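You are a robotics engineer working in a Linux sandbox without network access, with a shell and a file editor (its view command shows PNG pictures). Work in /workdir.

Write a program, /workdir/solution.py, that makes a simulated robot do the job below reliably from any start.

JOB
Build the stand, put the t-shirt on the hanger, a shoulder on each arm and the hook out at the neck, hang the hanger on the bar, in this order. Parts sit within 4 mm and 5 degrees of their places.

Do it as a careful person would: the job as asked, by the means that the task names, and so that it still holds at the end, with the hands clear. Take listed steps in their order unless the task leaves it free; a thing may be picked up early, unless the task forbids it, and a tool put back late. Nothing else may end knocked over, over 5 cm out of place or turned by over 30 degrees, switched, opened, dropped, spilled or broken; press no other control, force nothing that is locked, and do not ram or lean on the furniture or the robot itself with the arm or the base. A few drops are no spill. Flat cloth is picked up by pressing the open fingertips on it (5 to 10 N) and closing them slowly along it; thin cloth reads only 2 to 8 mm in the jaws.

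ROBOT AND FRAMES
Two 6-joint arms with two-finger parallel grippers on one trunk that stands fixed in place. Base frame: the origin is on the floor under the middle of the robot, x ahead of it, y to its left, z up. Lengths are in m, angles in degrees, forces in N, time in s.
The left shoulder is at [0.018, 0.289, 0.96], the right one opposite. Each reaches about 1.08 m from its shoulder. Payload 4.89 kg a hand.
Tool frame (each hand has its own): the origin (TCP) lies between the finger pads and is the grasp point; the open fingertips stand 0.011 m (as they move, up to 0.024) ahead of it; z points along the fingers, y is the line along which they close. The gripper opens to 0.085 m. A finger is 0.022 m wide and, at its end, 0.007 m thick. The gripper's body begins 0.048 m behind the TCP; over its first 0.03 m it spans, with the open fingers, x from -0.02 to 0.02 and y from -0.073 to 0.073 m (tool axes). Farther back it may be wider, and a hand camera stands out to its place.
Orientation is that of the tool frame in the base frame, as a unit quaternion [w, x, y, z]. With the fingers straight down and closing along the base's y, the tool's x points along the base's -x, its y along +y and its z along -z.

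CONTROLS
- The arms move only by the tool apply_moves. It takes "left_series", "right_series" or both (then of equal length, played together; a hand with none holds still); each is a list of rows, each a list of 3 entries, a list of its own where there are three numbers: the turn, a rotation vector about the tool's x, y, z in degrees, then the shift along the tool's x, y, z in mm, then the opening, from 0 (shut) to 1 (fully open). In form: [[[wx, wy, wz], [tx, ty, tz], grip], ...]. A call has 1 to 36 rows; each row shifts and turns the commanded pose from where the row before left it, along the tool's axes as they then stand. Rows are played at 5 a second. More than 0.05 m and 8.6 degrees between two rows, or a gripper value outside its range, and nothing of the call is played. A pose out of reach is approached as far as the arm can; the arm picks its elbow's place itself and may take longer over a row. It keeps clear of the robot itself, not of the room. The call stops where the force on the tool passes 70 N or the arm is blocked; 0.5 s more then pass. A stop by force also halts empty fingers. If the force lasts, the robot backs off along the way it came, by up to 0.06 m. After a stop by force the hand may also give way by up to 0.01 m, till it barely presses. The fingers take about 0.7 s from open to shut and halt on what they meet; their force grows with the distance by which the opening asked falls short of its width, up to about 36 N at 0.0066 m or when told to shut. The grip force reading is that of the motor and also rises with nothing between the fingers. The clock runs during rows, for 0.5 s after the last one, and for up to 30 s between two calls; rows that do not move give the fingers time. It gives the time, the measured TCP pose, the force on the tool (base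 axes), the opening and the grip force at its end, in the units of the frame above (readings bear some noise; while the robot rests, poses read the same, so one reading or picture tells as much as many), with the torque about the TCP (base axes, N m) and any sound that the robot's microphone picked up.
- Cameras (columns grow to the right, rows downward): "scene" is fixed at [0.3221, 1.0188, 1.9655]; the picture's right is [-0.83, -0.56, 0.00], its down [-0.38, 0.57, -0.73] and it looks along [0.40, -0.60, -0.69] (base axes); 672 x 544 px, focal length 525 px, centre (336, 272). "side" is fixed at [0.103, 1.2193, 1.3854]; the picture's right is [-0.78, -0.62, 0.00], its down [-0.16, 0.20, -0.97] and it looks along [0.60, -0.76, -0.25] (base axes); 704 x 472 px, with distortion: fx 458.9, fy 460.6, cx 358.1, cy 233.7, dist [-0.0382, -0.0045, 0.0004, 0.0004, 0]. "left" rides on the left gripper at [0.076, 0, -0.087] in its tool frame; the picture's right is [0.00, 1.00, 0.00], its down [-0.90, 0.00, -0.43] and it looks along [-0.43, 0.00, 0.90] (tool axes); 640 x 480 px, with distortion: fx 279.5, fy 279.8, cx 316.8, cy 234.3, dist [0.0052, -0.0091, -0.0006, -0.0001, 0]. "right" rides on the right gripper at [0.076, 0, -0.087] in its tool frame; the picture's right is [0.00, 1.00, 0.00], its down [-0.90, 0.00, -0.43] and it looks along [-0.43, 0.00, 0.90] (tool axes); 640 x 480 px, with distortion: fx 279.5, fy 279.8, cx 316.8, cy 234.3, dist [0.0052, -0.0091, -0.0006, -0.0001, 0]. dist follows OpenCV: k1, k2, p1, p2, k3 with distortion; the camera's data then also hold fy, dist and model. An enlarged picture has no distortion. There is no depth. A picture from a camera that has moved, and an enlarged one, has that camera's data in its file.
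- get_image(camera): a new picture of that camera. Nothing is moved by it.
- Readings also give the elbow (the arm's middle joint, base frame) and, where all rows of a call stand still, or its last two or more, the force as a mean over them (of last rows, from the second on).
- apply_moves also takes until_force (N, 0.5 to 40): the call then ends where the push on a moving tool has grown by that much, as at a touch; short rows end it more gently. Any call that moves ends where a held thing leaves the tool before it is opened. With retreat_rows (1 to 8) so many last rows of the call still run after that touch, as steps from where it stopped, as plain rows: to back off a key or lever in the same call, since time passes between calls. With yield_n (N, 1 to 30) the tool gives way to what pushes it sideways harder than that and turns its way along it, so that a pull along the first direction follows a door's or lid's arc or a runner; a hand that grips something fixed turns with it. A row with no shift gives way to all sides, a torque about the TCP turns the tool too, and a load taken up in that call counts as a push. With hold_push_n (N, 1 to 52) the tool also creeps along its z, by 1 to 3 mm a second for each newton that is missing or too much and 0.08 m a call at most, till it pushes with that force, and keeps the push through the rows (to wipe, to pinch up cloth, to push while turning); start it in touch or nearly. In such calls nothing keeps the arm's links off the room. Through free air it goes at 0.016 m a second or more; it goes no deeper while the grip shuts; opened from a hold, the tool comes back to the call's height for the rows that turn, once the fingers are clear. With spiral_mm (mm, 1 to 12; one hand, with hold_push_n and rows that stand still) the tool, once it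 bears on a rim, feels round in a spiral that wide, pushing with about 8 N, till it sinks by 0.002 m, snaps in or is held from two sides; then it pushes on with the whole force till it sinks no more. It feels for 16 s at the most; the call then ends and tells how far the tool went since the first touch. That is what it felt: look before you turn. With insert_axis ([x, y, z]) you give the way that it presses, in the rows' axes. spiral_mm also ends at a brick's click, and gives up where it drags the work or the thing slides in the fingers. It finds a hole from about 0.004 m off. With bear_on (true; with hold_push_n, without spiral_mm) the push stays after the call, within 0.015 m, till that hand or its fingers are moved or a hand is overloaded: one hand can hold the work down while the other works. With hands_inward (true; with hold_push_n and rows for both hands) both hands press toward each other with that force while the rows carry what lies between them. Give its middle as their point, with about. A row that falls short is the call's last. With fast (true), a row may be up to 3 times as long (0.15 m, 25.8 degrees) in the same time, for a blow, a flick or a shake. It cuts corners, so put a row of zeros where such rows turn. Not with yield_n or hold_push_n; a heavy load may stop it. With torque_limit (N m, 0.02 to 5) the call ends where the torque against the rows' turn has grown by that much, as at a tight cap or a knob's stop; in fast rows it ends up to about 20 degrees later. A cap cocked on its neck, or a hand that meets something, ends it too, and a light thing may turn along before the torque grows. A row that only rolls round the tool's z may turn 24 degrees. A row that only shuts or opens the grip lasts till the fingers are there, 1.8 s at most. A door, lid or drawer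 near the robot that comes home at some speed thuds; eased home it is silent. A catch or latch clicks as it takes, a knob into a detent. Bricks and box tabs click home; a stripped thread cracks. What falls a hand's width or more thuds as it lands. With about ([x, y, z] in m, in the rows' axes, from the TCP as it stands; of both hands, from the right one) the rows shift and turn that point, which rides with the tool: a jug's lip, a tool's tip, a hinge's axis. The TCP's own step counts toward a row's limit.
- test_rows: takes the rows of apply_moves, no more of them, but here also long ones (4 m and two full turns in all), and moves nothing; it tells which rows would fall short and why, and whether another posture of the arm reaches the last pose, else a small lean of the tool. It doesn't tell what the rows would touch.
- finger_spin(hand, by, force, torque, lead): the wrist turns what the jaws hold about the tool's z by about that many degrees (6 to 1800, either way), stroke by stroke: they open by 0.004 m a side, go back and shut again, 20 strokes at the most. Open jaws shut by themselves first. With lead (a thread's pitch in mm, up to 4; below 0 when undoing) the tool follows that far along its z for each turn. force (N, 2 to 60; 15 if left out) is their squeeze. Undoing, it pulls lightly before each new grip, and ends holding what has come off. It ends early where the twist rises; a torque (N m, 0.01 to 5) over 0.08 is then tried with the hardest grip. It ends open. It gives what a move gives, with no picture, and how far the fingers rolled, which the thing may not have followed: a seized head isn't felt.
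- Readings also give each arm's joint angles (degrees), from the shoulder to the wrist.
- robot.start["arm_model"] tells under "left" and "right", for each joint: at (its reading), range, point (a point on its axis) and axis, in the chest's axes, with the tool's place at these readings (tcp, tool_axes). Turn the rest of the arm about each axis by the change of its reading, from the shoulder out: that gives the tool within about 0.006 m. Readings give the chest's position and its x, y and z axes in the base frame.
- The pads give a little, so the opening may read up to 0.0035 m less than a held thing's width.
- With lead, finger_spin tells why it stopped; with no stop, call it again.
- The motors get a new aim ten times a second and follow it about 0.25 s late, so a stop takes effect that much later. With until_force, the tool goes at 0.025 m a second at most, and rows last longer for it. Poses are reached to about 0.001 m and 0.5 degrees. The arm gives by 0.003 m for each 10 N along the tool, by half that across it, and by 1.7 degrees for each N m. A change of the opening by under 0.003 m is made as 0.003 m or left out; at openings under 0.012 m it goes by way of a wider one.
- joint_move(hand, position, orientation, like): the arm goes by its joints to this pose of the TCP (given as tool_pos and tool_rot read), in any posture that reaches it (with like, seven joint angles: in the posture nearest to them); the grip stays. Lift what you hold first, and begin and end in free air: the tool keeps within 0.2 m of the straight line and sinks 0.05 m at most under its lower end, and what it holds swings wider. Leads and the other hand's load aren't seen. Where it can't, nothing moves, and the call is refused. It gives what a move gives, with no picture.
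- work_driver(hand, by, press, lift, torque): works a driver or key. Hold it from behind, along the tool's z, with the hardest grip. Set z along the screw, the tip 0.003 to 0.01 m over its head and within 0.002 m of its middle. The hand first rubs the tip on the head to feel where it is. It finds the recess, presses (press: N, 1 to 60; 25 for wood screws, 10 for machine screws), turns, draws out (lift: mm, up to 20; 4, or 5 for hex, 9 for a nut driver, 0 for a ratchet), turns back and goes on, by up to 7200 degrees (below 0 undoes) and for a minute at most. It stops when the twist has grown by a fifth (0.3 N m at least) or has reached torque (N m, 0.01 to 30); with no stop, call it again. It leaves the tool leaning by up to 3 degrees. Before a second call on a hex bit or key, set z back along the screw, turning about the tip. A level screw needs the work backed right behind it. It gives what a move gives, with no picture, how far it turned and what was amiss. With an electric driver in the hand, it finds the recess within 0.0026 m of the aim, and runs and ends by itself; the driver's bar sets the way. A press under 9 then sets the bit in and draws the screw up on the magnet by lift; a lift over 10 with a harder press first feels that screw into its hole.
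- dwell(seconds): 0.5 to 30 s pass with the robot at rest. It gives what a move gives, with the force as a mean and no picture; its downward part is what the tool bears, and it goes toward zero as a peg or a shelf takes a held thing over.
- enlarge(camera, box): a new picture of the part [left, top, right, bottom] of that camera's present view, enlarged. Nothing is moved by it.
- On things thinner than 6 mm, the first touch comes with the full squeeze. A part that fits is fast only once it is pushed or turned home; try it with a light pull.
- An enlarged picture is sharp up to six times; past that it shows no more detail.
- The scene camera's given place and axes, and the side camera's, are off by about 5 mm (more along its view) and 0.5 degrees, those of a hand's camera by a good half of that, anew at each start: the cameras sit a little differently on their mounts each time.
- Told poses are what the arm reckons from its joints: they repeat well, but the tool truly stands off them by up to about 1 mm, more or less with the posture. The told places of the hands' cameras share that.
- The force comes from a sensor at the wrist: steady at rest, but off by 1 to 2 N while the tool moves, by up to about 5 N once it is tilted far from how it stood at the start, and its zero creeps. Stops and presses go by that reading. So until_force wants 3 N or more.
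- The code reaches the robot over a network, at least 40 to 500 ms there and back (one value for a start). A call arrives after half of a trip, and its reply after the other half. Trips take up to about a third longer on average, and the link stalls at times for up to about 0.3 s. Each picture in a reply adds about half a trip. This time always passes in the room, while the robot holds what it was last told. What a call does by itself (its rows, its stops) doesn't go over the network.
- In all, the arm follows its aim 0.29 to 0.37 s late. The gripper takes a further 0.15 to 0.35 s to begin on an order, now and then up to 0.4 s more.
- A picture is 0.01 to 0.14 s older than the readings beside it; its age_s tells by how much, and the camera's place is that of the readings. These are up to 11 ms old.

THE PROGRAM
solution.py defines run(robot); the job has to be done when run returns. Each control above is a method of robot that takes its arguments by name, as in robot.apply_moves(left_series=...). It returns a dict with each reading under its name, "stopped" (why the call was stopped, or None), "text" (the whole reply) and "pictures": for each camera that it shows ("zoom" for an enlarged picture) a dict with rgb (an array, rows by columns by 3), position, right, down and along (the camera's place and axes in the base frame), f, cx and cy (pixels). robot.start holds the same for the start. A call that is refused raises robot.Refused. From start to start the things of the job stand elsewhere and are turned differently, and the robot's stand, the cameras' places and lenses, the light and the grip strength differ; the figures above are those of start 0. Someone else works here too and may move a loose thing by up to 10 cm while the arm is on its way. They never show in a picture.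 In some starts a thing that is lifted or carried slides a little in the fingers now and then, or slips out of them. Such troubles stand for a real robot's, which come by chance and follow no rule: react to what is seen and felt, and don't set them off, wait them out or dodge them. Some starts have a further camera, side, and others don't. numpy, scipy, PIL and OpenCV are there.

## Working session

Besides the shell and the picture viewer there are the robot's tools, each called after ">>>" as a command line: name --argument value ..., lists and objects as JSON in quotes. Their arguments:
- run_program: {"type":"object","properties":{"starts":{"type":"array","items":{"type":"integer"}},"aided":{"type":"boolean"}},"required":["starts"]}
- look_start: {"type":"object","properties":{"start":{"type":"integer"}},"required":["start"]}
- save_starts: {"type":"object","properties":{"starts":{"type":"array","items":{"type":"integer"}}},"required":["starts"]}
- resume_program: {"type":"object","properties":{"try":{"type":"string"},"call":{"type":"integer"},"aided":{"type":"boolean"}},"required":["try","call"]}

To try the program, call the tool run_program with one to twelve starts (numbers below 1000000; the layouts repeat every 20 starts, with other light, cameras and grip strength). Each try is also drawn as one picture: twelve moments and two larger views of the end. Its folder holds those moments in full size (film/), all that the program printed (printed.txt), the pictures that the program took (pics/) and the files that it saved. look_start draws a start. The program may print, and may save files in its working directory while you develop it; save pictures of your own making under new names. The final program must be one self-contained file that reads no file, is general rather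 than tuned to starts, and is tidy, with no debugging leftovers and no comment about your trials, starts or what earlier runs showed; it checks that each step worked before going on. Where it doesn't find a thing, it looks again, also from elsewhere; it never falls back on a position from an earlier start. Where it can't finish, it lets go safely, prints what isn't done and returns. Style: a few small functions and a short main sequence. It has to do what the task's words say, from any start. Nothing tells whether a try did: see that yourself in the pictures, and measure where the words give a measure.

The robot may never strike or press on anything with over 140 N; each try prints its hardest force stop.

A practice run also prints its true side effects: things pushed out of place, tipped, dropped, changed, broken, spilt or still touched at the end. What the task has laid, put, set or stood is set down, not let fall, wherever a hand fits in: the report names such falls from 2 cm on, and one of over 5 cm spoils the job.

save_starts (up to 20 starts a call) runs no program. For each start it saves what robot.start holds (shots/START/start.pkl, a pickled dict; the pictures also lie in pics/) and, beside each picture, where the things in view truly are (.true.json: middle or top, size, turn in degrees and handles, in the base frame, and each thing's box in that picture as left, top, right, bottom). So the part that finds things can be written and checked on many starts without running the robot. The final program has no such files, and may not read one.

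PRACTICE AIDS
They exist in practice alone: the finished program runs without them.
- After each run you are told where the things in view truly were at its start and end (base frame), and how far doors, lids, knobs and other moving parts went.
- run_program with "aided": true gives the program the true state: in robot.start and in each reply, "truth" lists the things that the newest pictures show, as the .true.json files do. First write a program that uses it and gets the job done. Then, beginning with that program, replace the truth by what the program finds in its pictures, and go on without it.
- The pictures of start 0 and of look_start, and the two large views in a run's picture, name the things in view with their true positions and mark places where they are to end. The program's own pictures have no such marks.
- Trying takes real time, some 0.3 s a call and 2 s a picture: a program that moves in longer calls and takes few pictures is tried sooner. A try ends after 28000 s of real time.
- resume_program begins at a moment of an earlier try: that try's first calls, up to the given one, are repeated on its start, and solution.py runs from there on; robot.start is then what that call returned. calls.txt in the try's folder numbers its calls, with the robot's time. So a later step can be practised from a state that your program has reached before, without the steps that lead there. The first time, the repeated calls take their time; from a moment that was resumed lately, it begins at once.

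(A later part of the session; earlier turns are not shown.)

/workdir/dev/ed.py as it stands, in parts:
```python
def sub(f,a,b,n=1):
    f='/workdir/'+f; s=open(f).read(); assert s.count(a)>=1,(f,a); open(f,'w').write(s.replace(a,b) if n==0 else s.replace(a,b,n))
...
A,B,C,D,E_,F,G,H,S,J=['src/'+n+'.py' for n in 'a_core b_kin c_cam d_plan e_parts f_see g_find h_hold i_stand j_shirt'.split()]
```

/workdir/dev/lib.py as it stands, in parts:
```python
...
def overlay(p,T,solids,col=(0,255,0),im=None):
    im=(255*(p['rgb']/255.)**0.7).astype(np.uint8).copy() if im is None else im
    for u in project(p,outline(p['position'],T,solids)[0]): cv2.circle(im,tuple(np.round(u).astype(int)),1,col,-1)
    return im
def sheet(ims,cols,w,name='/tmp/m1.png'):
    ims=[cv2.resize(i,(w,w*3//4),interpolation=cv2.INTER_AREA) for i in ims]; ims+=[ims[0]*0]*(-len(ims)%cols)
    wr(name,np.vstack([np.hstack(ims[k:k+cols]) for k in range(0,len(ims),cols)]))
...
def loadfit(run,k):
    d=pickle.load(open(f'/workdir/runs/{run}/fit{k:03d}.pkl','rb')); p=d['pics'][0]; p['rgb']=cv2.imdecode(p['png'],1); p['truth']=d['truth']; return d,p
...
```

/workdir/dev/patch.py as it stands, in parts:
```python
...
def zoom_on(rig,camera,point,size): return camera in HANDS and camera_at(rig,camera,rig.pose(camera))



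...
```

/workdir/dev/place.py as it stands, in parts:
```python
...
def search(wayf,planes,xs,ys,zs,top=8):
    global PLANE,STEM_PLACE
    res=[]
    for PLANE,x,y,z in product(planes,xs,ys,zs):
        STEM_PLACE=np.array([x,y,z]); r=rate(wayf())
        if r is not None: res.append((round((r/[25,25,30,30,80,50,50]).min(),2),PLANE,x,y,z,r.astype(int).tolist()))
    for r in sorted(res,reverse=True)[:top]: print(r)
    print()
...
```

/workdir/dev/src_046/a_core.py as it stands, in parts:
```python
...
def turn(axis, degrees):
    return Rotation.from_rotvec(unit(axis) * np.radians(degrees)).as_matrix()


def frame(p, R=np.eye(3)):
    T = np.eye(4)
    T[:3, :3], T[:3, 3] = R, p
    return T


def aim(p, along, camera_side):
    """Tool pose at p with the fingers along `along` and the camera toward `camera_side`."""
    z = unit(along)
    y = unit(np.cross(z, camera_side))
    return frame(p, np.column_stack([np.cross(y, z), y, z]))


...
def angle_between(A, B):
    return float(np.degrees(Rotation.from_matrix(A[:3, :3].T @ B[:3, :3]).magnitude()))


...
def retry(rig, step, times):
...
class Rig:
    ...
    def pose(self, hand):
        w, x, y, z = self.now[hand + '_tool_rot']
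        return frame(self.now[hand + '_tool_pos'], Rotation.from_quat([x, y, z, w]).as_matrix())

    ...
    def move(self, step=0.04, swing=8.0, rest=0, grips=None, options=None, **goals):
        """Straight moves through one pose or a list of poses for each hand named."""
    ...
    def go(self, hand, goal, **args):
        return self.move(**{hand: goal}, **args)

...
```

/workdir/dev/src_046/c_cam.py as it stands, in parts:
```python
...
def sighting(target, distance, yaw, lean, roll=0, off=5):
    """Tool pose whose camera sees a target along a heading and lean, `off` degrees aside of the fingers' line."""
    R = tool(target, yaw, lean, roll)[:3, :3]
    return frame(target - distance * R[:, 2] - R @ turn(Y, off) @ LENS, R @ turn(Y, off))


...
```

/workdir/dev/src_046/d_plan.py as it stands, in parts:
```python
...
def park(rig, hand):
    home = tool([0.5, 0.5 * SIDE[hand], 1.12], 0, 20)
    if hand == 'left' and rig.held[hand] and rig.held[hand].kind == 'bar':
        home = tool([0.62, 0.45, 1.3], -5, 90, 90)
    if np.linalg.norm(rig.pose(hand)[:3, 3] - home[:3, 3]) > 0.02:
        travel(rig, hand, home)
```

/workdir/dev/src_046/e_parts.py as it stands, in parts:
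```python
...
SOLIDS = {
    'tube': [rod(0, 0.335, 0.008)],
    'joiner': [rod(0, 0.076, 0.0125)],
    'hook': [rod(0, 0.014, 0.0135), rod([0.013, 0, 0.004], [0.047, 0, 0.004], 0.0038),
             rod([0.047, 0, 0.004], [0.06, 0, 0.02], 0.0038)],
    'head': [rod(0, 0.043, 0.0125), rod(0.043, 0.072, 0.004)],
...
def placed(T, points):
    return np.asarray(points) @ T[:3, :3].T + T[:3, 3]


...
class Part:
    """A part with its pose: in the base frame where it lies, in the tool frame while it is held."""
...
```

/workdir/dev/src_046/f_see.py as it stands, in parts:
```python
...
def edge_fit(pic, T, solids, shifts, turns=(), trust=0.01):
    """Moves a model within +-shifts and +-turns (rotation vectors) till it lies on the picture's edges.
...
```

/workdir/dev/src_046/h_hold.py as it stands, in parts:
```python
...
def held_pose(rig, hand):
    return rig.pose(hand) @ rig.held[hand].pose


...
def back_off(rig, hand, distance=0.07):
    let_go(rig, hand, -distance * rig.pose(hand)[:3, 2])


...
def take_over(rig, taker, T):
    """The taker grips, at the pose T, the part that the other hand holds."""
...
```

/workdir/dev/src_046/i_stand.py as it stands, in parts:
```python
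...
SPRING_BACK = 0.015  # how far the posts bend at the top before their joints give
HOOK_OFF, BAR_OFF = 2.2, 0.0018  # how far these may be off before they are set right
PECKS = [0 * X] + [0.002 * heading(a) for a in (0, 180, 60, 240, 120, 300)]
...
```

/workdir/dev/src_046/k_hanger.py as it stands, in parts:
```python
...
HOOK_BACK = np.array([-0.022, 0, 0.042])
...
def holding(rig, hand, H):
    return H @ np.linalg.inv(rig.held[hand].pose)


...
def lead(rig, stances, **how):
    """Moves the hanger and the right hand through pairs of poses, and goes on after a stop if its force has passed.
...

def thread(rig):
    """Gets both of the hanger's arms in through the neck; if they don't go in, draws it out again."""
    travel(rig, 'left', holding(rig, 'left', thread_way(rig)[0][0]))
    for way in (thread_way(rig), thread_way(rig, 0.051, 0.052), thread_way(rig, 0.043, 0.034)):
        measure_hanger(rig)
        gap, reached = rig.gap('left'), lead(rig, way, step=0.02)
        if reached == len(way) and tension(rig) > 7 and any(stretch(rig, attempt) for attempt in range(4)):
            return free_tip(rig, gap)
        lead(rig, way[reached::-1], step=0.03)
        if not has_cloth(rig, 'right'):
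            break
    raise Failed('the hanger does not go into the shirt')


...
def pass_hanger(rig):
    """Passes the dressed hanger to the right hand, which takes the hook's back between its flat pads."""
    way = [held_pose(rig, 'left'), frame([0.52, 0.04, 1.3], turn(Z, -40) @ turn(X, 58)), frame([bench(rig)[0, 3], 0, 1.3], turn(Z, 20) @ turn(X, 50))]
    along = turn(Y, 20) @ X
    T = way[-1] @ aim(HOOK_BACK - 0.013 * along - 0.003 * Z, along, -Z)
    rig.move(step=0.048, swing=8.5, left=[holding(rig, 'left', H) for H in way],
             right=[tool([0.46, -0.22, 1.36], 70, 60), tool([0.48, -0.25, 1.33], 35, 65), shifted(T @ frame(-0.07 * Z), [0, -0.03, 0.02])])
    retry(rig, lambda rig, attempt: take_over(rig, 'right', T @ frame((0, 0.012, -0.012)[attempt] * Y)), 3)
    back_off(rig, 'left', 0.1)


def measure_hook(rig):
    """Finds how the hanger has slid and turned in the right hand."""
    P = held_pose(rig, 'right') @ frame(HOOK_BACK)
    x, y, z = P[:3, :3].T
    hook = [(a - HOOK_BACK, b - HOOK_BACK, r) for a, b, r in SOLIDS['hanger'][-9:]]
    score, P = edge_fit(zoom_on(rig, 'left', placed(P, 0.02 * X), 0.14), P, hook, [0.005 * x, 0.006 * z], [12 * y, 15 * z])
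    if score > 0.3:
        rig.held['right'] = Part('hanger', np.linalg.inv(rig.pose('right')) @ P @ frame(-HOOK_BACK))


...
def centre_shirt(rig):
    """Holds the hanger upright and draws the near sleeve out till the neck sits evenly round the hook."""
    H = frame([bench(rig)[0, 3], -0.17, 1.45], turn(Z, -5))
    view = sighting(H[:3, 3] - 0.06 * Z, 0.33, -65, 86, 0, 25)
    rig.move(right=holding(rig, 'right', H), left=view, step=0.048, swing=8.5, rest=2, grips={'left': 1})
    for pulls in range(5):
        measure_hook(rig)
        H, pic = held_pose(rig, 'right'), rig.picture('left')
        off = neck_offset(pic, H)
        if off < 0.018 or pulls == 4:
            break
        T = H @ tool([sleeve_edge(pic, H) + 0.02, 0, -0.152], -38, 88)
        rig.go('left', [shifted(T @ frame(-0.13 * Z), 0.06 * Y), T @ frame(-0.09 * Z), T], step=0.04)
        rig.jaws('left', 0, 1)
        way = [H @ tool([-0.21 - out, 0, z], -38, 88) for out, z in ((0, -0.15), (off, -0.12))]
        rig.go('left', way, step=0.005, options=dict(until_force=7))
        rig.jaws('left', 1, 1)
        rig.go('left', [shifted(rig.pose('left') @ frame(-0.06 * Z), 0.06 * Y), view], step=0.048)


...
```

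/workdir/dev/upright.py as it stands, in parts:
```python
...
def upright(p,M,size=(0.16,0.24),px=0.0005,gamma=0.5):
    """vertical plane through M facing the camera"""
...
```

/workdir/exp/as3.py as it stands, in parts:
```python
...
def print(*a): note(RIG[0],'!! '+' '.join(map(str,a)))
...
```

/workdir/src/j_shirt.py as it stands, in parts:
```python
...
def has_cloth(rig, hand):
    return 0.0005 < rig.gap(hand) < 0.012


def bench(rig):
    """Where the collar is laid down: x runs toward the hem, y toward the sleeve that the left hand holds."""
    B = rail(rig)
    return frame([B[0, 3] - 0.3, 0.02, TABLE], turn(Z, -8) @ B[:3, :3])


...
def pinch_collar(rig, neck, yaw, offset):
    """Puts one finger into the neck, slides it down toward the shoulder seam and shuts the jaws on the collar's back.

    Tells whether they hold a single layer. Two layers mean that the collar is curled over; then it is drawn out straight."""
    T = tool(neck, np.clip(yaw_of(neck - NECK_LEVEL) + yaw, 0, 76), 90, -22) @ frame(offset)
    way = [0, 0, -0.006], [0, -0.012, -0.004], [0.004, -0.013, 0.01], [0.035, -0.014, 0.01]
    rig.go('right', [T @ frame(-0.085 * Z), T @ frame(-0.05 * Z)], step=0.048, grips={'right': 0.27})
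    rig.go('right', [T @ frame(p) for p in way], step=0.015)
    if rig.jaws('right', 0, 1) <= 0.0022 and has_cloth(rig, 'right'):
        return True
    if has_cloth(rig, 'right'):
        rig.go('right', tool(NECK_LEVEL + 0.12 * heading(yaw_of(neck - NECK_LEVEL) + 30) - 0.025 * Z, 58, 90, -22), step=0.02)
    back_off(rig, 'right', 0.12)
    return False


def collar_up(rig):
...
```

View /tmp/m1.png

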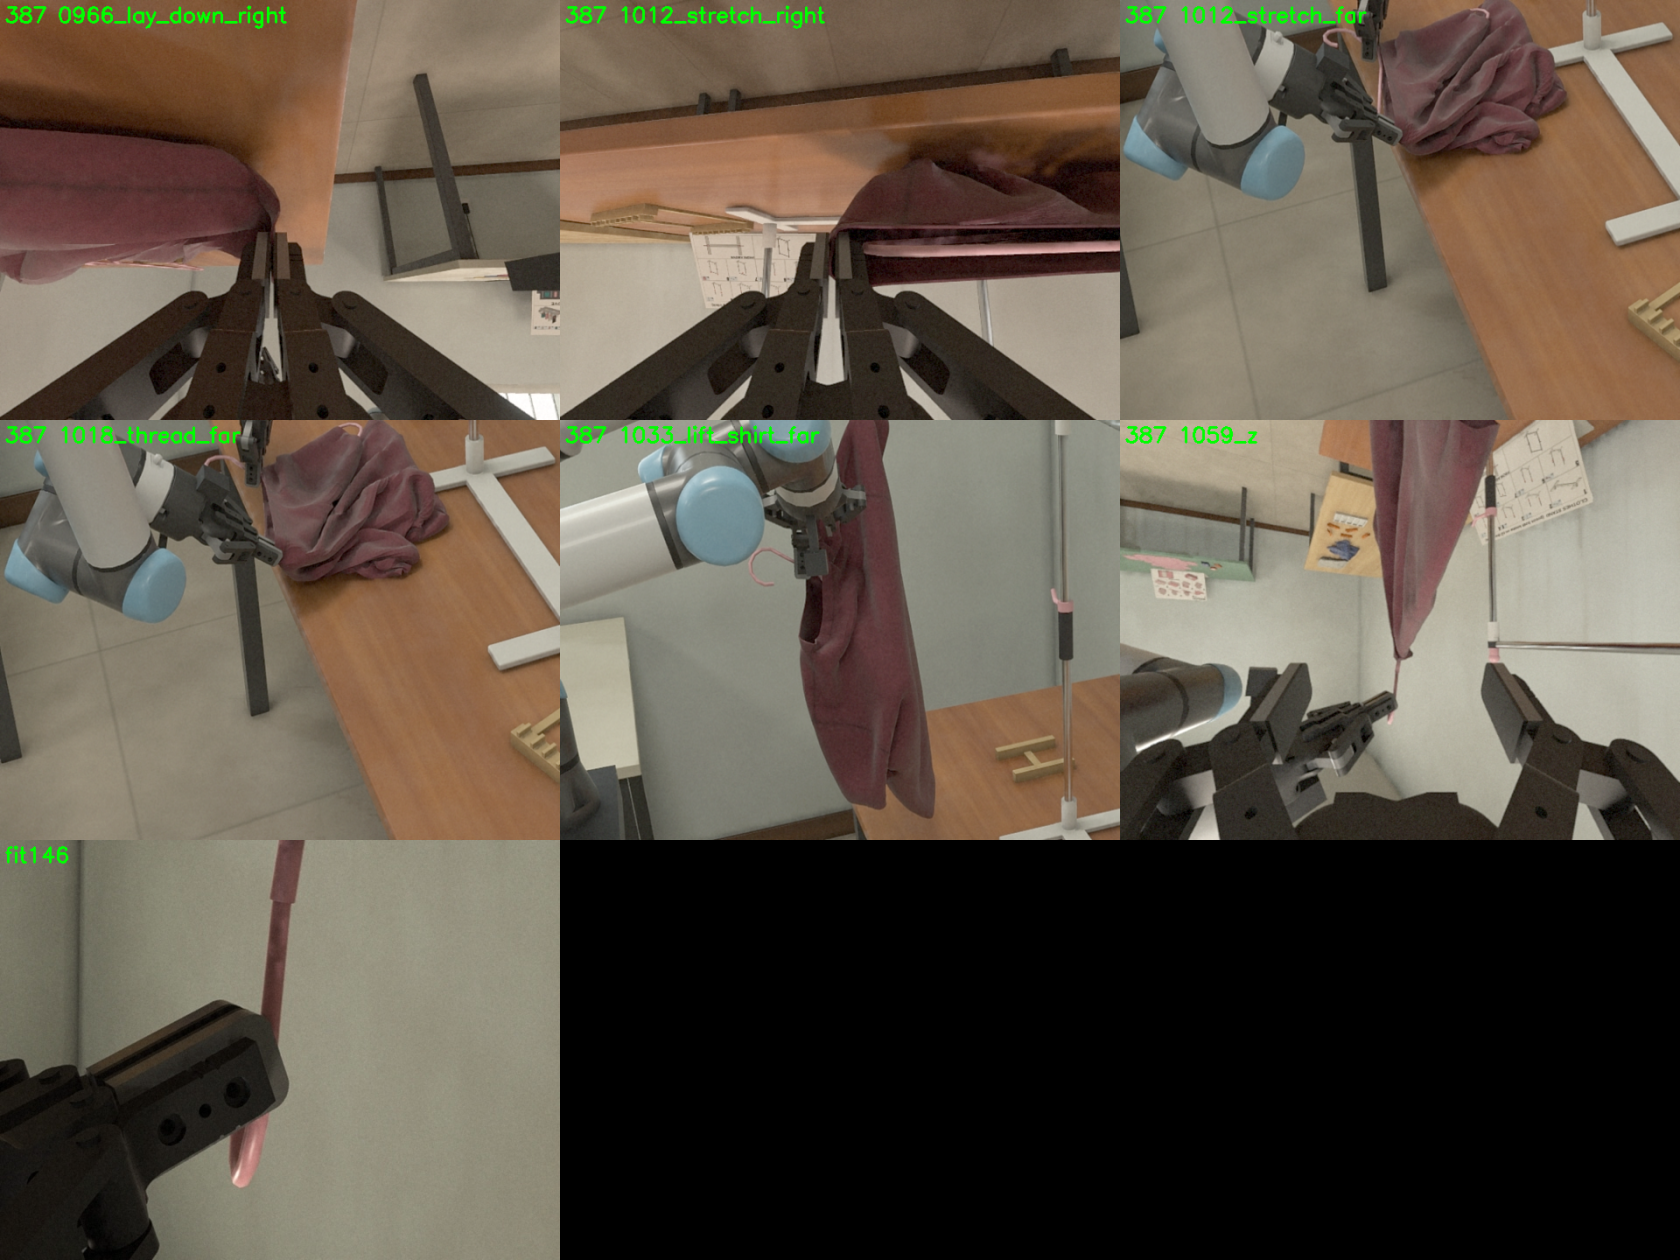

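View /tmp/m2.png

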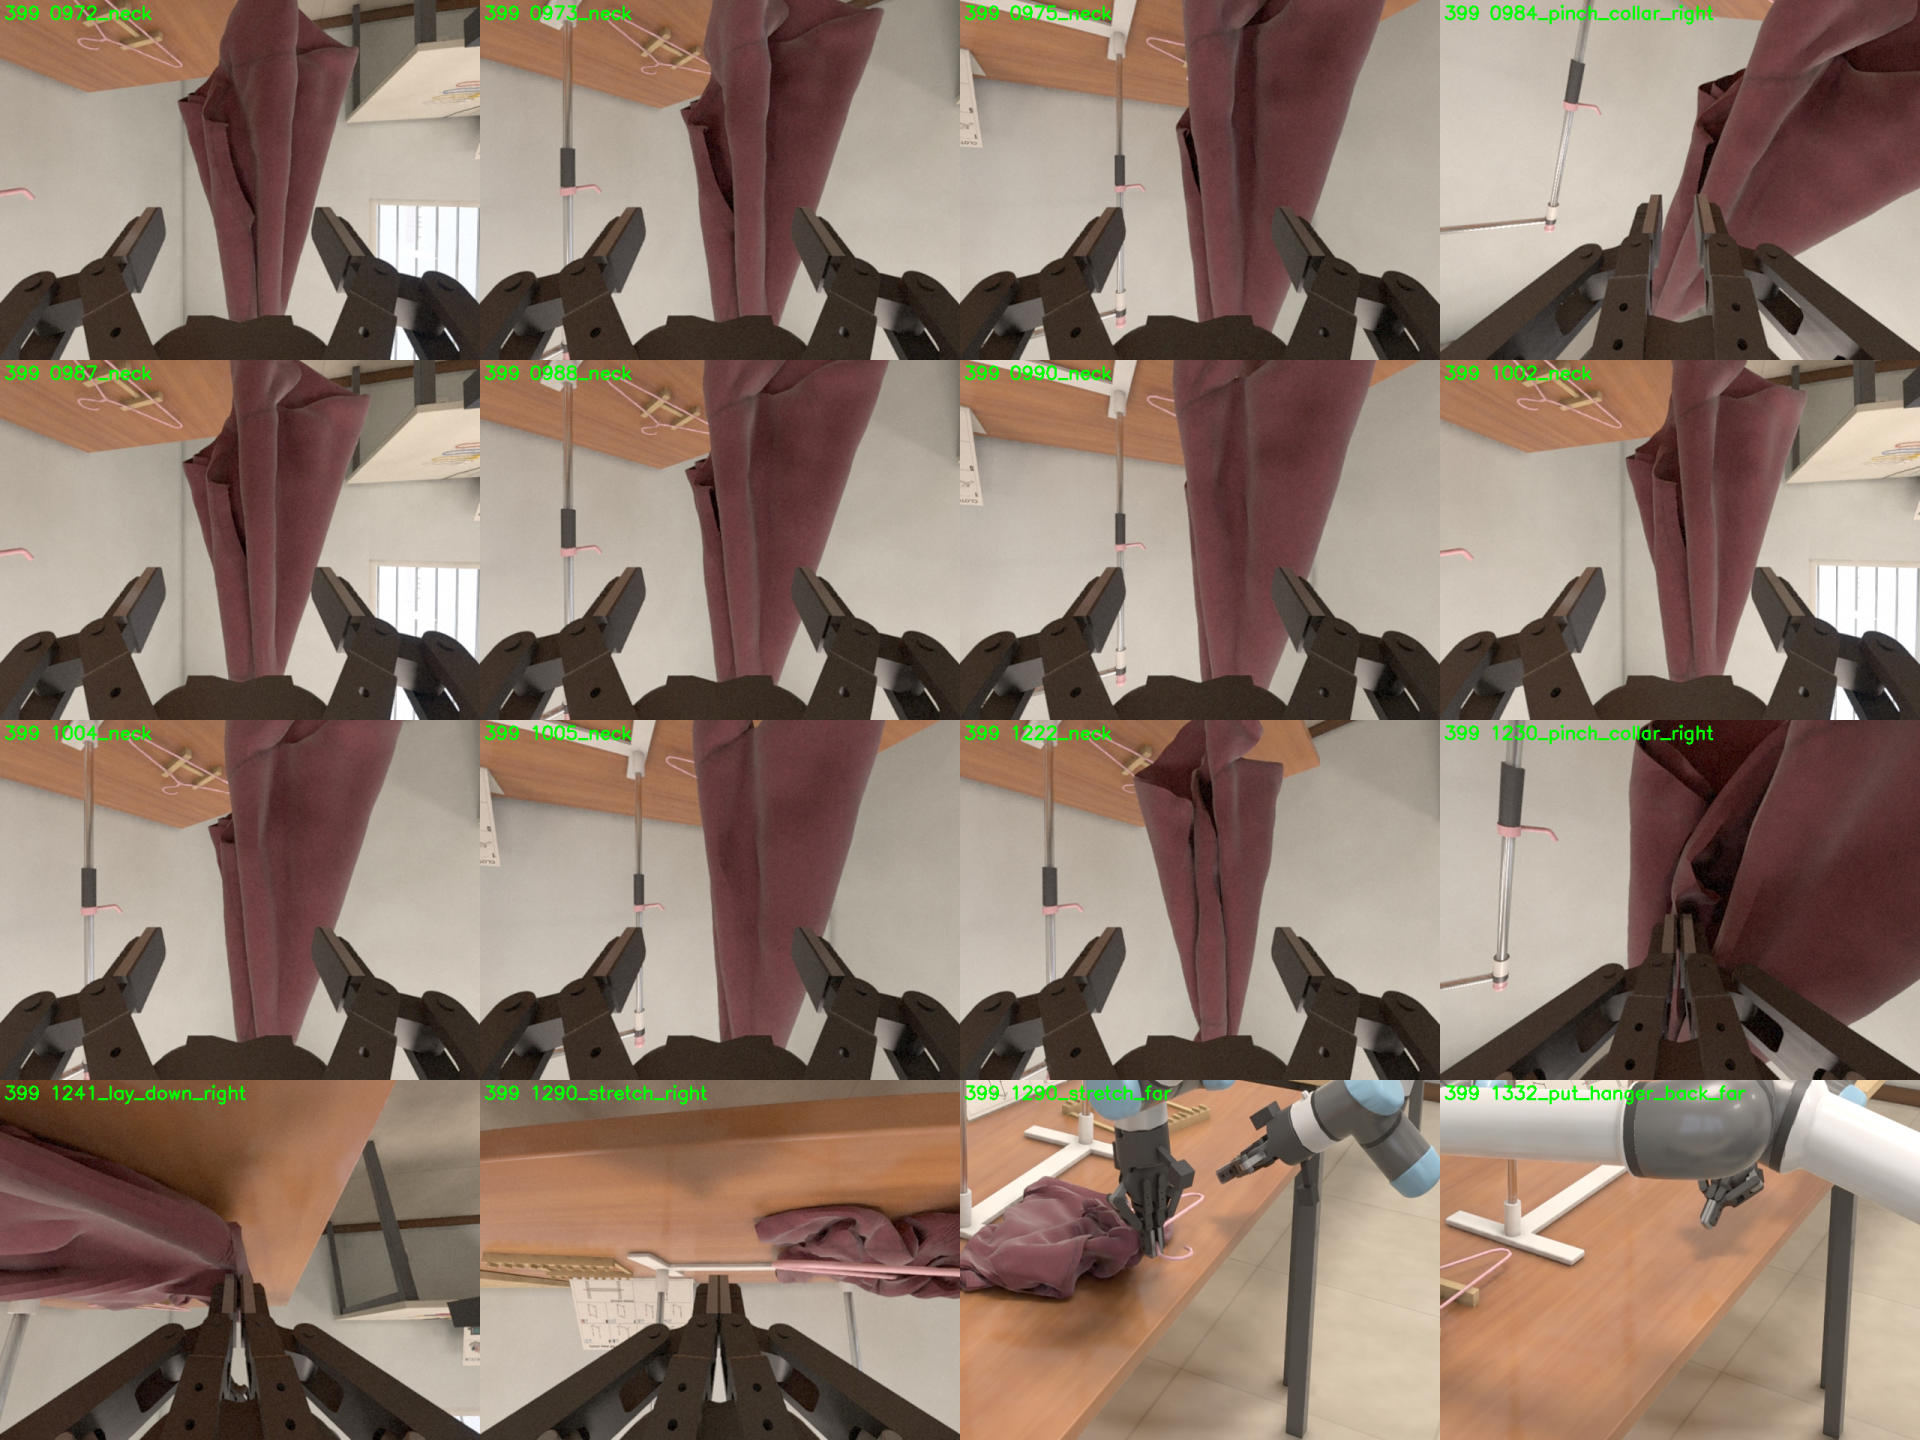

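```bash
cd /workdir; python3 - <<'E'
import re,glob
T={381:(92,-87),383:(101,-77),386:(97,-83),387:(89,-91),389:(94,-84),391:(97,-83),392:(94,-87),393:(91,-91),396:(90,-89),397:(84,-91),398:(92,-87),399:(88,-93)}
for s in T:
    o={'L':'','R':''}; last=None; fin={}
    for l in open(f'runs/046_start{s}/log.txt'):
        if m:=re.search(r'hook yaw (\S+) want (\S+)',l):
            a,b=map(float,m.groups()); last='L' if b>0 else 'R'; o[last]+=f' {a-b:.1f}'; fin[last]=a
        elif 'post ' in l and 'pick' not in l: last='P'
        elif 'steer' in l:
            if last in o: o[last]+='*'
            else: o['L']+=' |'; o['R']+=' |'
        elif 'hang_up' in l: o['L']+='H'; o['R']+='H'
    print(s,'L',o['L'],f"(err {fin['L']-T[s][0]:.1f})",'  R',o['R'],f"(err {fin['R']-T[s][1]:.1f})")
for f in sorted(glob.glob('runs/04[0-6]_start*/log.txt'))+sorted(glob.glob('runs/03[89]_start*/log.txt')):
    out=[]; n=None
    for l in open(f):
        if m:=re.search(r'neck az (\S+).*?(\[[-0-9. ]+\])\s*(\(|$)',l): n=m.group(1)+re.sub(' +',' ',m.group(2))
        elif m:=re.search(r'pinch_collar gaps \S+ (\S+).*-> (\w)',l): out.append(f"{n} {float(m.group(1))*1000:.1f}{m.group(2)}")
        elif 'hoist_sleeve' in l and out: out.append('HOIST')
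    if out: print(f[5:17].replace('_start','/'),' ; '.join(out))
E
grep -h measure_hook runs/046*/log.txt | sed -E 's/.*measure_hook//; s/gaps.*#//' | tr '\n' ';' | sed -E 's/ +/ /g'; grep -n "def edge_fit" -A42 src/f_see.py
```

```text
381 L  6.8* | 2.1 |H 2.4 | 2.9 (err 0.8)   R  1.8 | 1.2 |H 1.1 | 1.9 (err -1.2)
383 L  3.2* | 3.0* 0.0 |H 0.4 (err 0.0)   R  1.8 | 2.4* 0.9 |H 1.0 (err -1.4)
386 L  5.4* | 3.4* | 0.7 |H 0.9 | 1.6 | 1.6 (err 0.0)   R  8.9* | 0.2 | 0.0 |H 0.0 | 0.1 | 0.5 (err -1.1)
387 L  -3.5* | -0.7 (err -0.9)   R  1.8 | 0.7 (err 0.5)
389 L  1.5 | 3.9* 0.2 |H 1.6 | 0.8 (err -0.4)   R  -0.3 | 0.7 1.1 |H 1.2 | 3.0 (err -0.2)
391 L  4.9* | 1.8 |H 1.8 | 3.8* 1.0 (err 0.1)   R  -11.0* | -1.9 |H -3.5* | 1.4 1.2 (err 0.3)
392 L  4.2* | 1.0 | 0.4 |H 0.3 (err 0.2)   R  0.6 | -1.6 | -1.2 |H -1.6 (err -0.7)
393 L  0.4 | 1.5 |H 1.7 (err -0.2)   R  0.5 | -1.1 |H -1.0 (err -0.9)
396 L  -3.6* | -1.2 |H -1.3 (err 0.5)   R  2.4* | -0.5 |H -1.3 (err -0.5)
397 L  -3.8* | -1.5 | -1.8 |H -2.0 | -3.4* | -3.1 (err 1.6)   R  0.6 | -0.6 | -0.4 |H -0.6 | -0.4 | 1.0 (err 0.7)
398 L  -1.2 | -0.3 |H -0.8 (err -0.1)   R  2.8* | 0.6 |H 0.9 (err 0.6)
399 L  -1.1 | -1.1 (err -0.6)   R  -0.4 | -0.8 (err 0.7)
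040/352 -95[0.54 1.08 0.84] 1.5T
040/353 -88[1.05 0.91 1.26] 1.9T
040/355 -114[0.13 0.77 0.95] 1.6T
040/356 -87[1.13 0.93 1.14] 1.7T
040/357 -69[0.7 0.54 1.25] 1.6T
040/358 -112[0.29 1.18 1.15] 1.4T
040/359 -70[1.07 1.11 0.11] 1.7T
040/360 -105[0.62 0.77 0.53] 20.1F ; HOIST ; -102[0.62 0.98 0.33] 22.5F
040/361 -77[1.01 0.86 1.01] 1.7T
040/363 -89[0.81 0.81 1.28] 20.1F ; -84[0.85 0.87 1.26] 1.5T
040/366 -68[0.81 0.93 1.23] 1.6T
043/267 -92[0.36 0.5 0.38] 20.1F
043/268 -99[0.61 0.44 0.37] 19.9F
043/269 -105[0.37 0.8 1.09] 1.7T ; HOIST ; -51[1.1 1.13 1.28] 22.3F ; -51[0.84 1.23 1.36] 22.3F
043/270 -78[0.86 0.86 0.24] 1.7T
043/272 -76[0.55 0.75 1.06] 19.9F ; -68[0.48 0.7 1.1 ] 1.7T ; HOIST ; -59[0.7 0.93 0.8 ] 22.5F ; -75[0.58 0.89 0.44] 22.9F
043/274 -94[0.57 0.54 0.01] 19.9F
043/275 -110[0.95 1.06 0.85] 1.6T ; HOIST
043/278 -81[0.88 0.57 0.7 ] 2.0T ; HOIST
044/279 -47[1.07 1.04 0. ] 20.0F
044/280 -110[0.35 1.07 1.07] 1.5T ; HOIST
044/281 -57[1.08 1.15 0.01] 2.0T
044/282 -96[0.82 1.01 1.06] 1.5T ; HOIST
044/283 -68[1.14 0.76 0. ] 19.9F ; -69[0.99 0.76 0.18] 2.0T
044/284 -94[1.09 0.6 0.7 ] 20.0F ; -85[0.89 0.6 0.97] 1.6T ; HOIST ; -110[-0.03 0.86 0.48] 22.4F ; -88[1.01 0.26 0.36] 22.4F ; -87[0.95 0.56 0.4 ] 22.4F ; -87[1.1 0.31 0.46] 22.4F
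044/285 -72[0.54 0.82 0.86] 22.5F ; -69[0.55 0.87 0.96] 19.9F ; -62[0.39 0.7 0.85] 22.5F ; -68[0.42 0.87 1.05] 22.5F
044/286 -74[1.04 1.14 1.21] 1.7T ; HOIST
044/288 -83[0.67 0.65 1. ] 20.0F ; -74[0.68 0.79 1.1 ] 2.0T ; HOIST ; -60[0.79 0.87 0.91] 22.4F ; -61[0.93 1.02 1.26] 22.7F ; -60[0.93 1.12 1.3 ] 22.4F ; -57[0.96 1.1 1.27] 22.4F
044/289 -67[0.83 1.06 1.14] 2.0T
044/290 -104[0.36 1.06 0.9 ] 1.6T ; HOIST ; -73[0.26 0.54 0.42] 2.0T
046/381 -95[ 0.89 0.63 -0.01] 20.1F ; -60[ 1.09 0.78 -0.01] 1.9T
046/383 -61[0.42 0.57 0.96] 1.6T
046/386 -105[0.71 1.09 0.97] 1.6T
046/387 -97[0.63 0.99 1.15] 1.6T
046/389 -97[0.51 1.05 0.82] 1.6T
046/391 -113[0.24 0.9 1.01] 2.1T
046/392 -90[1.05 0.86 0.93] 1.5T
046/393 -104[0.48 0.53 0.92] 1.9T
046/396 -108[0.34 1.07 1.13] 2.0T
046/397 -77[0.85 0.75 0.72] 20.0F ; -70[0.75 0.82 0.77] 1.5T
046/398 -99[0.56 0.98 1.15] 1.6T
046/399 -87[0.93 0.97 1.06] 20.0F ; -87[1.01 0.4 0. ] 20.0F ; -106[ 0.82 0.72 -0. ] 20.0F ; HOIST ; -121[0.37 0.85 0.37] 20.0F ; -111[0.43 0.53 0.46] 2.0T
038/342 -71[0.92 0.79 0.81] 2.0T
038/344 -75[0.89 0.97 1.26] 1.6T
038/345 -112[0.32 0.89 1.11] 1.6T
038/348 -93[0.78 0.89 0.87] 1.6T
038/349 -52[1.05 1.01 1.28] 1.6T
038/350 -80[1.14 0.92 1.13] 1.6T
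038/351 -62[0.89 1.01 1.31] 1.6T
 [1.9,1.5,-3.1] [ 0. -4.1 3.7] 148:58; [-0.1,-0.3,0.2] [-0. -0.2 -0.8] 149:61; [0.2,-1.6,-2.0] [-0. -3.2 -3.8] 165:61; [0.9,-0.1,-0.0] [ 0. -1.2 -0.2] 166:62; [3.9,-0.8,-5.0] [ 0. -4.7 -2. ] 200:61; [-0.6,-0.5,0.8] [ 0. 1.4 -1.4] 201:65; [-0.2,0.7,-0.5] [-0. -0.3 1.7] 202:65; [0.0,0.0,-0.0] [-0. -0. -0.] 146:26; [2.6,-1.3,-2.8] [-0. -4.8 -3.2] 158:60; [-0.7,0.4,0.2] [ 0. -0.2 0.9] 159:64; [-1.5,-0.3,-3.6] [ 0. 1.5 -0.8] 160:62; [3.0,0.7,-3.3] [-0. -1.2 1.7] 154:65; [-0.1,-0.0,-0.4] [ 0. -0.2 -0. ] 155:68; [3.1,-0.7,-0.7] [-0. -2.9 -1.6] 196:61; [0.7,-0.1,-0.2] [ 0. -1.2 -0.3] 197:63; [0.2,1.0,-3.5] [ 0. -1. 2.5] 146:63; [1.6,0.4,-3.8] [-0. -3. 1.1] 138:62; [0.2,1.7,-2.2] [-0. -1.8 4.3] 156:63; [1.8,1.0,-3.8] [ 0. -3.2 2.5] 146:60; [0.2,-0.4,-0.3] [-0. 0.8 -1. ] 147:65; [0.1,-0.6,0.8] [-0. -0.4 -1.5] 148:63;213:def edge_fit(pic, T, solids, shifts, turns=(), trust=0.01):
214-    """Moves a model within +-shifts and +-turns (rotation vectors) till it lies on the picture's edges.
215-
216-    Returns the share of its outline that found an edge, and the pose."""
217-    ranges = np.array([np.r_[s, 0, 0, 0] for s in shifts] + [np.r_[0, 0, 0, np.radians(t)] for t in turns])
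218-    points, directions = outline(pic['position'], T, solids)
219-    along = project(pic, points + 0.001 * directions) - project(pic, points)
220-    along /= np.linalg.norm(along, axis=1, keepdims=True)
221-
222-    def seen(tries):
223-        motions = tries.reshape(-1, len(ranges)) @ ranges
224-        return project(pic, (points - T[:3, 3]) @ Rotation.from_rotvec(-motions[:, 3:]).as_matrix() + T[:3, 3] + motions[:, None, :3])
225-
226-    def rate(tries):
227-        away = (tries[..., :len(shifts)] ** 2).sum(-1)
228-        return edge_scores(pic, seen(tries), along, max(0.6 * step, 1.5)).reshape(away.shape) - trust * away / (away + 0.1)
229-
230-    moves = seen(np.eye(len(ranges)) / 10) - project(pic, points)
231-    spans = 10 * np.abs(moves[..., 0] * along[:, 1] - moves[..., 1] * along[:, 0]).max(1)
232-    spans = np.clip(spans, 0.1, 600)
233-    step = next(s for s in np.arange(3, 999, 0.5) if np.prod(2 * (spans // s) + 1) < 9000)
234-    tries = lattice(spans // step, step / spans)
235-    scores = rate(tries)
236-    peaks = scores == ndimage.maximum_filter(scores, 3)
237-    best = tries[peaks][np.argsort(-scores[peaks])[:8]]
238-    while step > 0.4:
239-        step *= 0.7
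240-        tries = best[:, None] + lattice([1] * len(spans), np.minimum(step / spans, 0.5)).reshape(-1, len(spans))
241-        scores = rate(tries)
242-        best = tries[np.arange(len(best)), scores.argmax(1)]
243-    motion = best[scores.max(1).argmax()] @ ranges
244-    return scores.max(), frame(T[:3, 3] + motion[:3], Rotation.from_rotvec(motion[3:]).as_matrix() @ T[:3, :3])
```

```bash
cd /workdir; cat > /tmp/t4.py <<'E'
import sys; sys.path.insert(0,'dev')
from lib import *
ims=[]
for run,k in (('046_start387',146),('046_start381',148),('046_start386',200)):
    d,p=loadfit(run,k)
    if not ims: print({a:type(b).__name__ for a,b in d.items()}, list(p))
    P=d['T']; x,y,z=P[:3,:3].T
    hook=[(a - HOOK_BACK, b - HOOK_BACK, r) for a, b, r in SOLIDS['hanger'][-9:]]
    R=[]
    for tw in (0,-25,-50,-75,25):
        t0=time.time(); s,Q=edge_fit(p,P@frame(0*Z,turn(Z,tw)),hook,[(0.005+abs(tw)/5000)*x,0.006*z],[12*y,15*z]); D=np.linalg.inv(P)@Q
        print(run,tw,round(s,2),(D[:3,3]*1000).round(1),np.degrees(Rotation.from_matrix(D[:3,:3]).as_rotvec()).round(0),round(time.time()-t0,1)); R.append((s,Q))
    ims.append(overlay(p,max(R,key=lambda r:r[0])[1],hook,im=overlay(p,P,hook,(255,255,0))))
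sheet(ims,3,520)
E
python3 /tmp/t4.py
```

```text
{'pics': 'list', 'T': 'ndarray', 'solids': 'list', 'shifts': 'list', 'turns': 'list', 'R': 'ndarray', 'score': 'float64', 'truth': 'NoneType', 'tools': 'list', 'held': 'dict'} ['position', 'right', 'down', 'along', 'f', 'cx', 'cy', 'age_s', 'png', 'rgb', 'truth']
046_start387 0 0.27 [-5.8 -0.   2.7] [  0. -10.  -8.] 0.4
046_start387 -25 0.36 [ 7.4 -0.  -1.7] [  3. -12. -43.] 0.2
046_start387 -50 0.55 [15.4 -0.  -0.3] [  4.  -9. -58.] 0.2
046_start387 -75 0.62 [16.5 -0.   1.6] [  6.  -8. -64.] 0.3
046_start387 25 0.28 [-10.6  -0.    0.4] [ -2. -11.  14.] 0.3
046_start381 0 0.58 [-1.   0.  -4.8] [-0. -4.  4.] 0.2
046_start381 -25 0.44 [ 0.1 -0.  -4.1] [ 1. -5. -5.] 0.2
046_start381 -50 0.29 [16.7 -0.   1.1] [ -2.   4. -33.] 0.2
046_start381 -75 0.31 [-17.2   0.    5.5] [ -9.  12. -78.] 0.3
046_start381 25 0.58 [-0.6 -0.  -4.9] [-1. -5.  3.] 0.4
046_start386 0 0.61 [ 0.8 -0.  -5.9] [ 0. -3. -4.] 0.2
046_start386 -25 0.55 [ 2.  -0.  -5.3] [ 0. -1. -6.] 0.3
046_start386 -50 0.34 [15.8  0.  -1.7] [ -2.   4. -35.] 0.2
046_start386 -75 0.37 [-18.9  -0.    6.7] [ -9.  12. -78.] 0.3
046_start386 25 0.49 [-0.5  0.  -5.2] [-0. -1.  8.] 0.3
```

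View /tmp/m1.png

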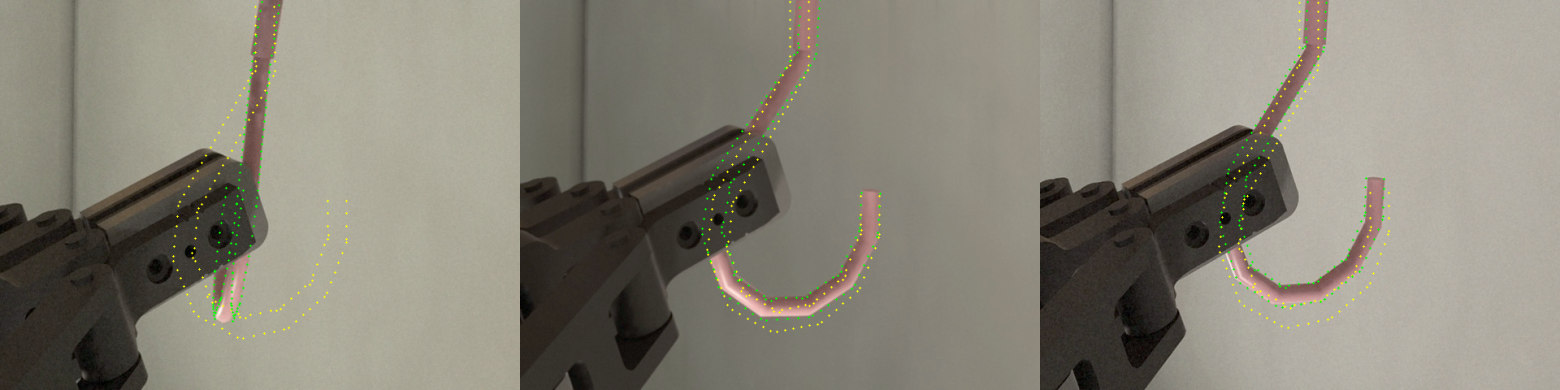

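```bash
cd /workdir; python3 - <<'E'
import sys; sys.path.insert(0,'dev')
from ed import *
K='src/k_hanger.py'
sub(S,"HOOK_OFF, BAR_OFF = 2.2, 0.0018","HOOK_OFF, BAR_OFF = 2, 0.0018")
sub(K,'''    T = way[-1] @ aim(HOOK_BACK - 0.013 * along - 0.003 * Z, along, -Z)
''','''    G = aim(HOOK_BACK - 0.013 * along - 0.003 * Z, along, -Z)
    T = way[-1] @ G
''')
sub(K,'''    retry(rig, lambda rig, attempt: take_over(rig, 'right', T @ frame((0, 0.012, -0.012)[attempt] * Y)), 3)
''','''    offsets = [0, 0, 0], [0, 0.012, 0.007], [0, -0.012, 0.007]  # where the hook's back goes if the stem turns in the left hand
    retry(rig, lambda rig, attempt: take_over(rig, 'right', T @ frame(offsets[attempt])), 3)
    rig.held['right'] = Part('hanger', np.linalg.inv(G))
''')
sub(K,'''    score, P = edge_fit(zoom_on(rig, 'left', placed(P, 0.02 * X), 0.14), P, hook, [0.005 * x, 0.006 * z], [12 * y, 15 * z])
    if score > 0.3:
        rig.held['right'] = Part('hanger', np.linalg.inv(rig.pose('right')) @ P @ frame(-HOOK_BACK))
''','''    pic = zoom_on(rig, 'left', placed(P, 0.02 * X), 0.14)
    for play, twists in ((0.005, [0]), (0.014, [0, 25, -25, -50, -75])):
        fits = (edge_fit(pic, P @ frame(0 * Z, turn(Z, twist)), hook, [play * x, 0.006 * z], [12 * y, 15 * z]) for twist in twists)
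        score, seen = max(fits, key=lambda fit: fit[0])
        if score > 0.45:
            rig.held['right'] = Part('hanger', np.linalg.inv(rig.pose('right')) @ seen @ frame(-HOOK_BACK))
            return
''')
sub(K,'''    H = frame([bench(rig)[0, 3], -0.17, 1.45], turn(Z, -5))
    view = sighting(H[:3, 3] - 0.06 * Z, 0.33, -65, 86, 0, 25)
    rig.move(right=holding(rig, 'right', H), left=view, step=0.048, swing=8.5, rest=2, grips={'left': 1})
    for pulls in range(5):
        measure_hook(rig)
''','''    upright = frame([bench(rig)[0, 3], -0.17, 1.45], turn(Z, -5))
    view = sighting(upright[:3, 3] - 0.06 * Z, 0.33, -65, 86, 0, 25)
    rig.move(right=holding(rig, 'right', upright), left=view, step=0.048, swing=8.5, rest=2, grips={'left': 1})
    for pulls in range(5):
        measure_hook(rig)
        if angle_between(held_pose(rig, 'right'), upright) > 20:
            rig.go('right', holding(rig, 'right', upright), swing=4, rest=4)
            measure_hook(rig)
''')
sub(K,'''def thread(rig):
''','''def shed_shirt(rig):
    """Raises the hanger with its first arm down, so that the shirt slides off and stays on the table."""
    back_off(rig, 'right', 0.12)
    park(rig, 'right')
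    way = [bench(rig) @ frame([0.02, 0.15, z], turn(Z, 265) @ turn(X, 90) @ turn(Z, dip)) for z, dip in ((0.15, 30), (0.21, 65), (0.45, 65))]
    rig.go('left', [holding(rig, 'left', H) for H in way], step=0.03)


def thread(rig):
''')
sub(K,'''        lead(rig, way[reached::-1], step=0.03)
        if not has_cloth(rig, 'right'):
            break
''','''        if has_cloth(rig, 'right'):
            lead(rig, way[reached::-1], step=0.03)
        if not has_cloth(rig, 'right'):
            shed_shirt(rig)
            break
''')
E
grep -h measure_hook runs/0{34,38,40}*/log.txt | sed -E 's/.*#[0-9]+://' | tr '\n' ' '; echo; cat dev/patch.py
```

```text
62 65 65 63 65 64 55 59 59 59 60 56 61 61 50 58 61 52 53 46 61 64 61 66 62 64 64 65 67 64 65 61 64 59 64 64 64 66 66 59 62 61 61 64 63 63 65 66 63 61 64 65 63 66 65 64 66 
NAMES={'joiner':'tube joiner','hook':'side hook','head':'post head','knob':'end knob','tube':'steel tube','bar':'top bar','eye':'top bar','hanger':'hanger'}
def true_parts(th):
    out=[]
    for kind,name in list(NAMES.items())[:6]:
        for t in th:
            if t['name']!=name: continue
            c=np.array(t['centre']); y=t['yaw']
            if kind=='tube': T=frame(c,turn(Z,wrap(y+90,180)))@frame(-0.1675*X,turn(Y,90))
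            elif kind=='bar': T=frame(c-0.008*Z,turn(Z,y))
            elif kind=='hook': T=frame([*(c-0.025*heading(y))[:2],TABLE],turn(Z,y))@RESTS[kind][0]
            elif kind=='knob': T=frame([*(c+0.016*heading(y))[:2],TABLE],turn(Z,y+180))@RESTS[kind][0]
            else: T=frame([*c[:2],TABLE])
            out.append(Part(kind,T))
    return out
class _V:
    def __init__(s,*a): s.share={'purple':np.zeros((9,9))}
    def figure(s,*a): return 0,0
    def peak(s,*a):
        b=[t for t in TH if t['name']=='rail base'][0]; return 1,frame([*b['centre'][:2],0.732],turn(Z,b['yaw']+180))
    def point(s,p): c=[t for t in TH if t['name']=='t-shirt'][0]['centre']; return np.array([[c[0]+a,c[1]+b,0.732] for a in (-.05,0,.05) for b in (-.06,0,.06)])
TopView=_V
_survey=survey; _inspect=inspect
def survey(rig,attempt=0):
    global TH,small_parts,rods
    TH=rig.robot.start['truth']; parts=rig.loose or true_parts(TH)
    small_parts=lambda v:[p for p in rig.loose or parts if p.kind not in LONG]; rods=lambda v:[p for p in rig.loose or parts if p.kind in LONG]
    _survey(rig,attempt)
def edge_fit(pics,T,*a,**k): return 1,T
class _F: cost=0
def _ls(f,x,**a): r=_F(); r.x=x; return r
class optimize: least_squares=staticmethod(_ls)
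def clear_of(*a): return None
_co=close_on
def close_on(rig,hand,kind,T):
    rig.robot.width[hand]=0.0075 if kind=='hook' and abs(rig.pose(hand)[2,2])<0.5 else WIDTH[kind]
    _co(rig,hand,kind,T)
    G=np.linalg.inv(rig.held[hand].pose); print(f'{kind[:2]}{hand[0].upper()}{G[2,3]*1000:.0f}/{np.degrees(np.arccos(np.clip(-G[2,2],-1,1))):.0f}'+('r' if G[2,0]>0.5 else ''),end=' ')
_sd=set_down
def set_down(rig,hand): print('RELAY',end=' '); _sd(rig,hand)
def press_on(*a): return True
DRY=1
def slide_home(rig,hand,place,way): place(way); let_go(rig,hand)
_tv=views_of
def views_of(rig,hand,point,count):
    r=_tv(rig,hand,point,count); print('v'+'/'.join(f"{yaw_of(point-p['position']):.0f}^{np.degrees(np.arcsin(unit(p['position']-point)[2])):.0f}" for p in r),end=' '); return r
def zoom_on(rig,camera,point,size): return camera in HANDS and camera_at(rig,camera,rig.pose(camera))



def hangers(view):
    t=[t for t in TH if t['name']=='hanger'][0]
    return [Part('hanger',frame(np.r_[t['centre'][:2],HANGER_HEIGHT]+0.024*heading(t['yaw']+90),turn(Z,t['yaw']+180)@turn(X,90)))]
import builtins,os; print=builtins.print
MODE=os.environ.get('MODE','')
def note(rig,m):
    if '!!' in m or 'travel' in m: print(m)
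def keep(*a): pass
_play=Rig.play
def _pl(s,paths,*a,**k):
    if 'bar' in s.fixed and s.robot.now.get('watch'):
      worst=(1,)
      for i in range(len(next(iter(paths.values())))):
        q={h:joints_for(h,paths[h][i]) if h in paths else s.joints(h) for h in HANDS}
        for h in HANDS:
            if slack(q[h])<0: print('SLACK',h,s.now['clock'],i,q[h]); return _play(s,paths,*a,**k)
        for h in paths:
            r=Room(s,h,load=NOTHING,beside=arm_balls(OTHER[h],q[OTHER[h]],s.gap(OTHER[h]),NOTHING),without=['shirt']+s.loose); c=r.clearances(q[h]).min(1)[[1,2,3,0]]+[0,0,0,0.022]
            c[0]=min(c[0],distances(arm_balls(h,q[h],s.gap(h),load_of(s,h)),r.things).min())
            worst=min(worst,(round(c.min(),3),h,['things','arm','trunk','table'][int(c.argmin())],i))
      if worst[0]<0.012: print('CLOSE',float(worst[0]),*worst[1:],end='; ')
    return _play(s,paths,*a,**k)
Rig.play=_pl
def tension(rig): return 3 if 'nothread' in MODE and rig.now['clock']<200 else 15
_bs0=build_stand
def build_stand(rig):
    if 'full' in MODE: _bs0(rig)
    else:
        survey(rig); rig.loose=[p for p in rig.loose if p.kind=='hanger']
        for h in HANDS: raise_post(rig,h,1.462); rig.fixed[h,'hook']=Part('hook',frame(on_post(rig,h,1.108),turn(Z,yaw_of(rig.sockets[h]-rig.sockets[OTHER[h]])))).balls()
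        rig.fixed['bar'] = chain(*(on_post(rig, h, BAR_HEIGHT) for h in HANDS), 0.02)
        rig.robot.now['watch']=1
        if 'adjust' in MODE:
            with suppress(Failed): true_up(rig)
    rig.robot.now['watch']=1; rig.robot.width=dict.fromkeys(HANDS,0.002)
_lg0=let_go
def let_go(rig,hand,away=None): _lg0(rig,hand,away); rig.robot.width[hand]=0.002
def edge_fit(pic,T,solids,*a,**k):
    if 'adjust' in MODE and RIG[0].random.random()<0.45:
        if solids[0] is SOLIDS['hook'][0] and len(solids)==4: return 1,T@frame(0*Z,turn(Z,RIG[0].random.uniform(-20,20)))
        if solids is POST_TOP: return 1,T@frame(RIG[0].random.uniform(-0.02,0.02)*X)
    return 1,T
def sleeve_in(pics,near): return np.array([t for t in TH if t['name']=='t-shirt'][0]['corners'][0])
def lip_in(pic,spots):
    az=-90 if 'noneck' not in MODE else np.random.default_rng(int(RIG[0].now['clock'])//20).uniform(-170,-10)
    s=np.exp(-np.linalg.norm(spots-NECK_LEVEL-0.055*heading(az),axis=1)/0.01); SEEN.append(s); return s
_pc0=pinch_collar
def pinch_collar(rig,*a):
    rig.robot.width['right']=0.003 if 'nopinch' in MODE and rig.random.random()<0.8 else 0.002
    return _pc0(rig,*a)
def neck_offset(pic,H): return RIG[0].random.choice([0.07,0.07,0])
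def sleeve_edge(pic,H): return RIG[0].random.choice([-0.12,-0.2])
def cloth_on(pic,grid): return np.ones(3),0
_hw=hanging_way
def hanging_way(P): global LASTP; LASTP=P; return _hw(P)
_hu=hang_up
def hang_up(rig): _hu(rig); D=np.linalg.inv(rail(rig))@LASTP; print(f'at {D[1,3]:.2f} {yaw_of(D[:3,0]):.0f}',end=' ')
if 'giveup' in MODE:
    def _fail(rig): raise Failed('test')
    globals()[MODE.split('giveup:')[1]]=_fail
```

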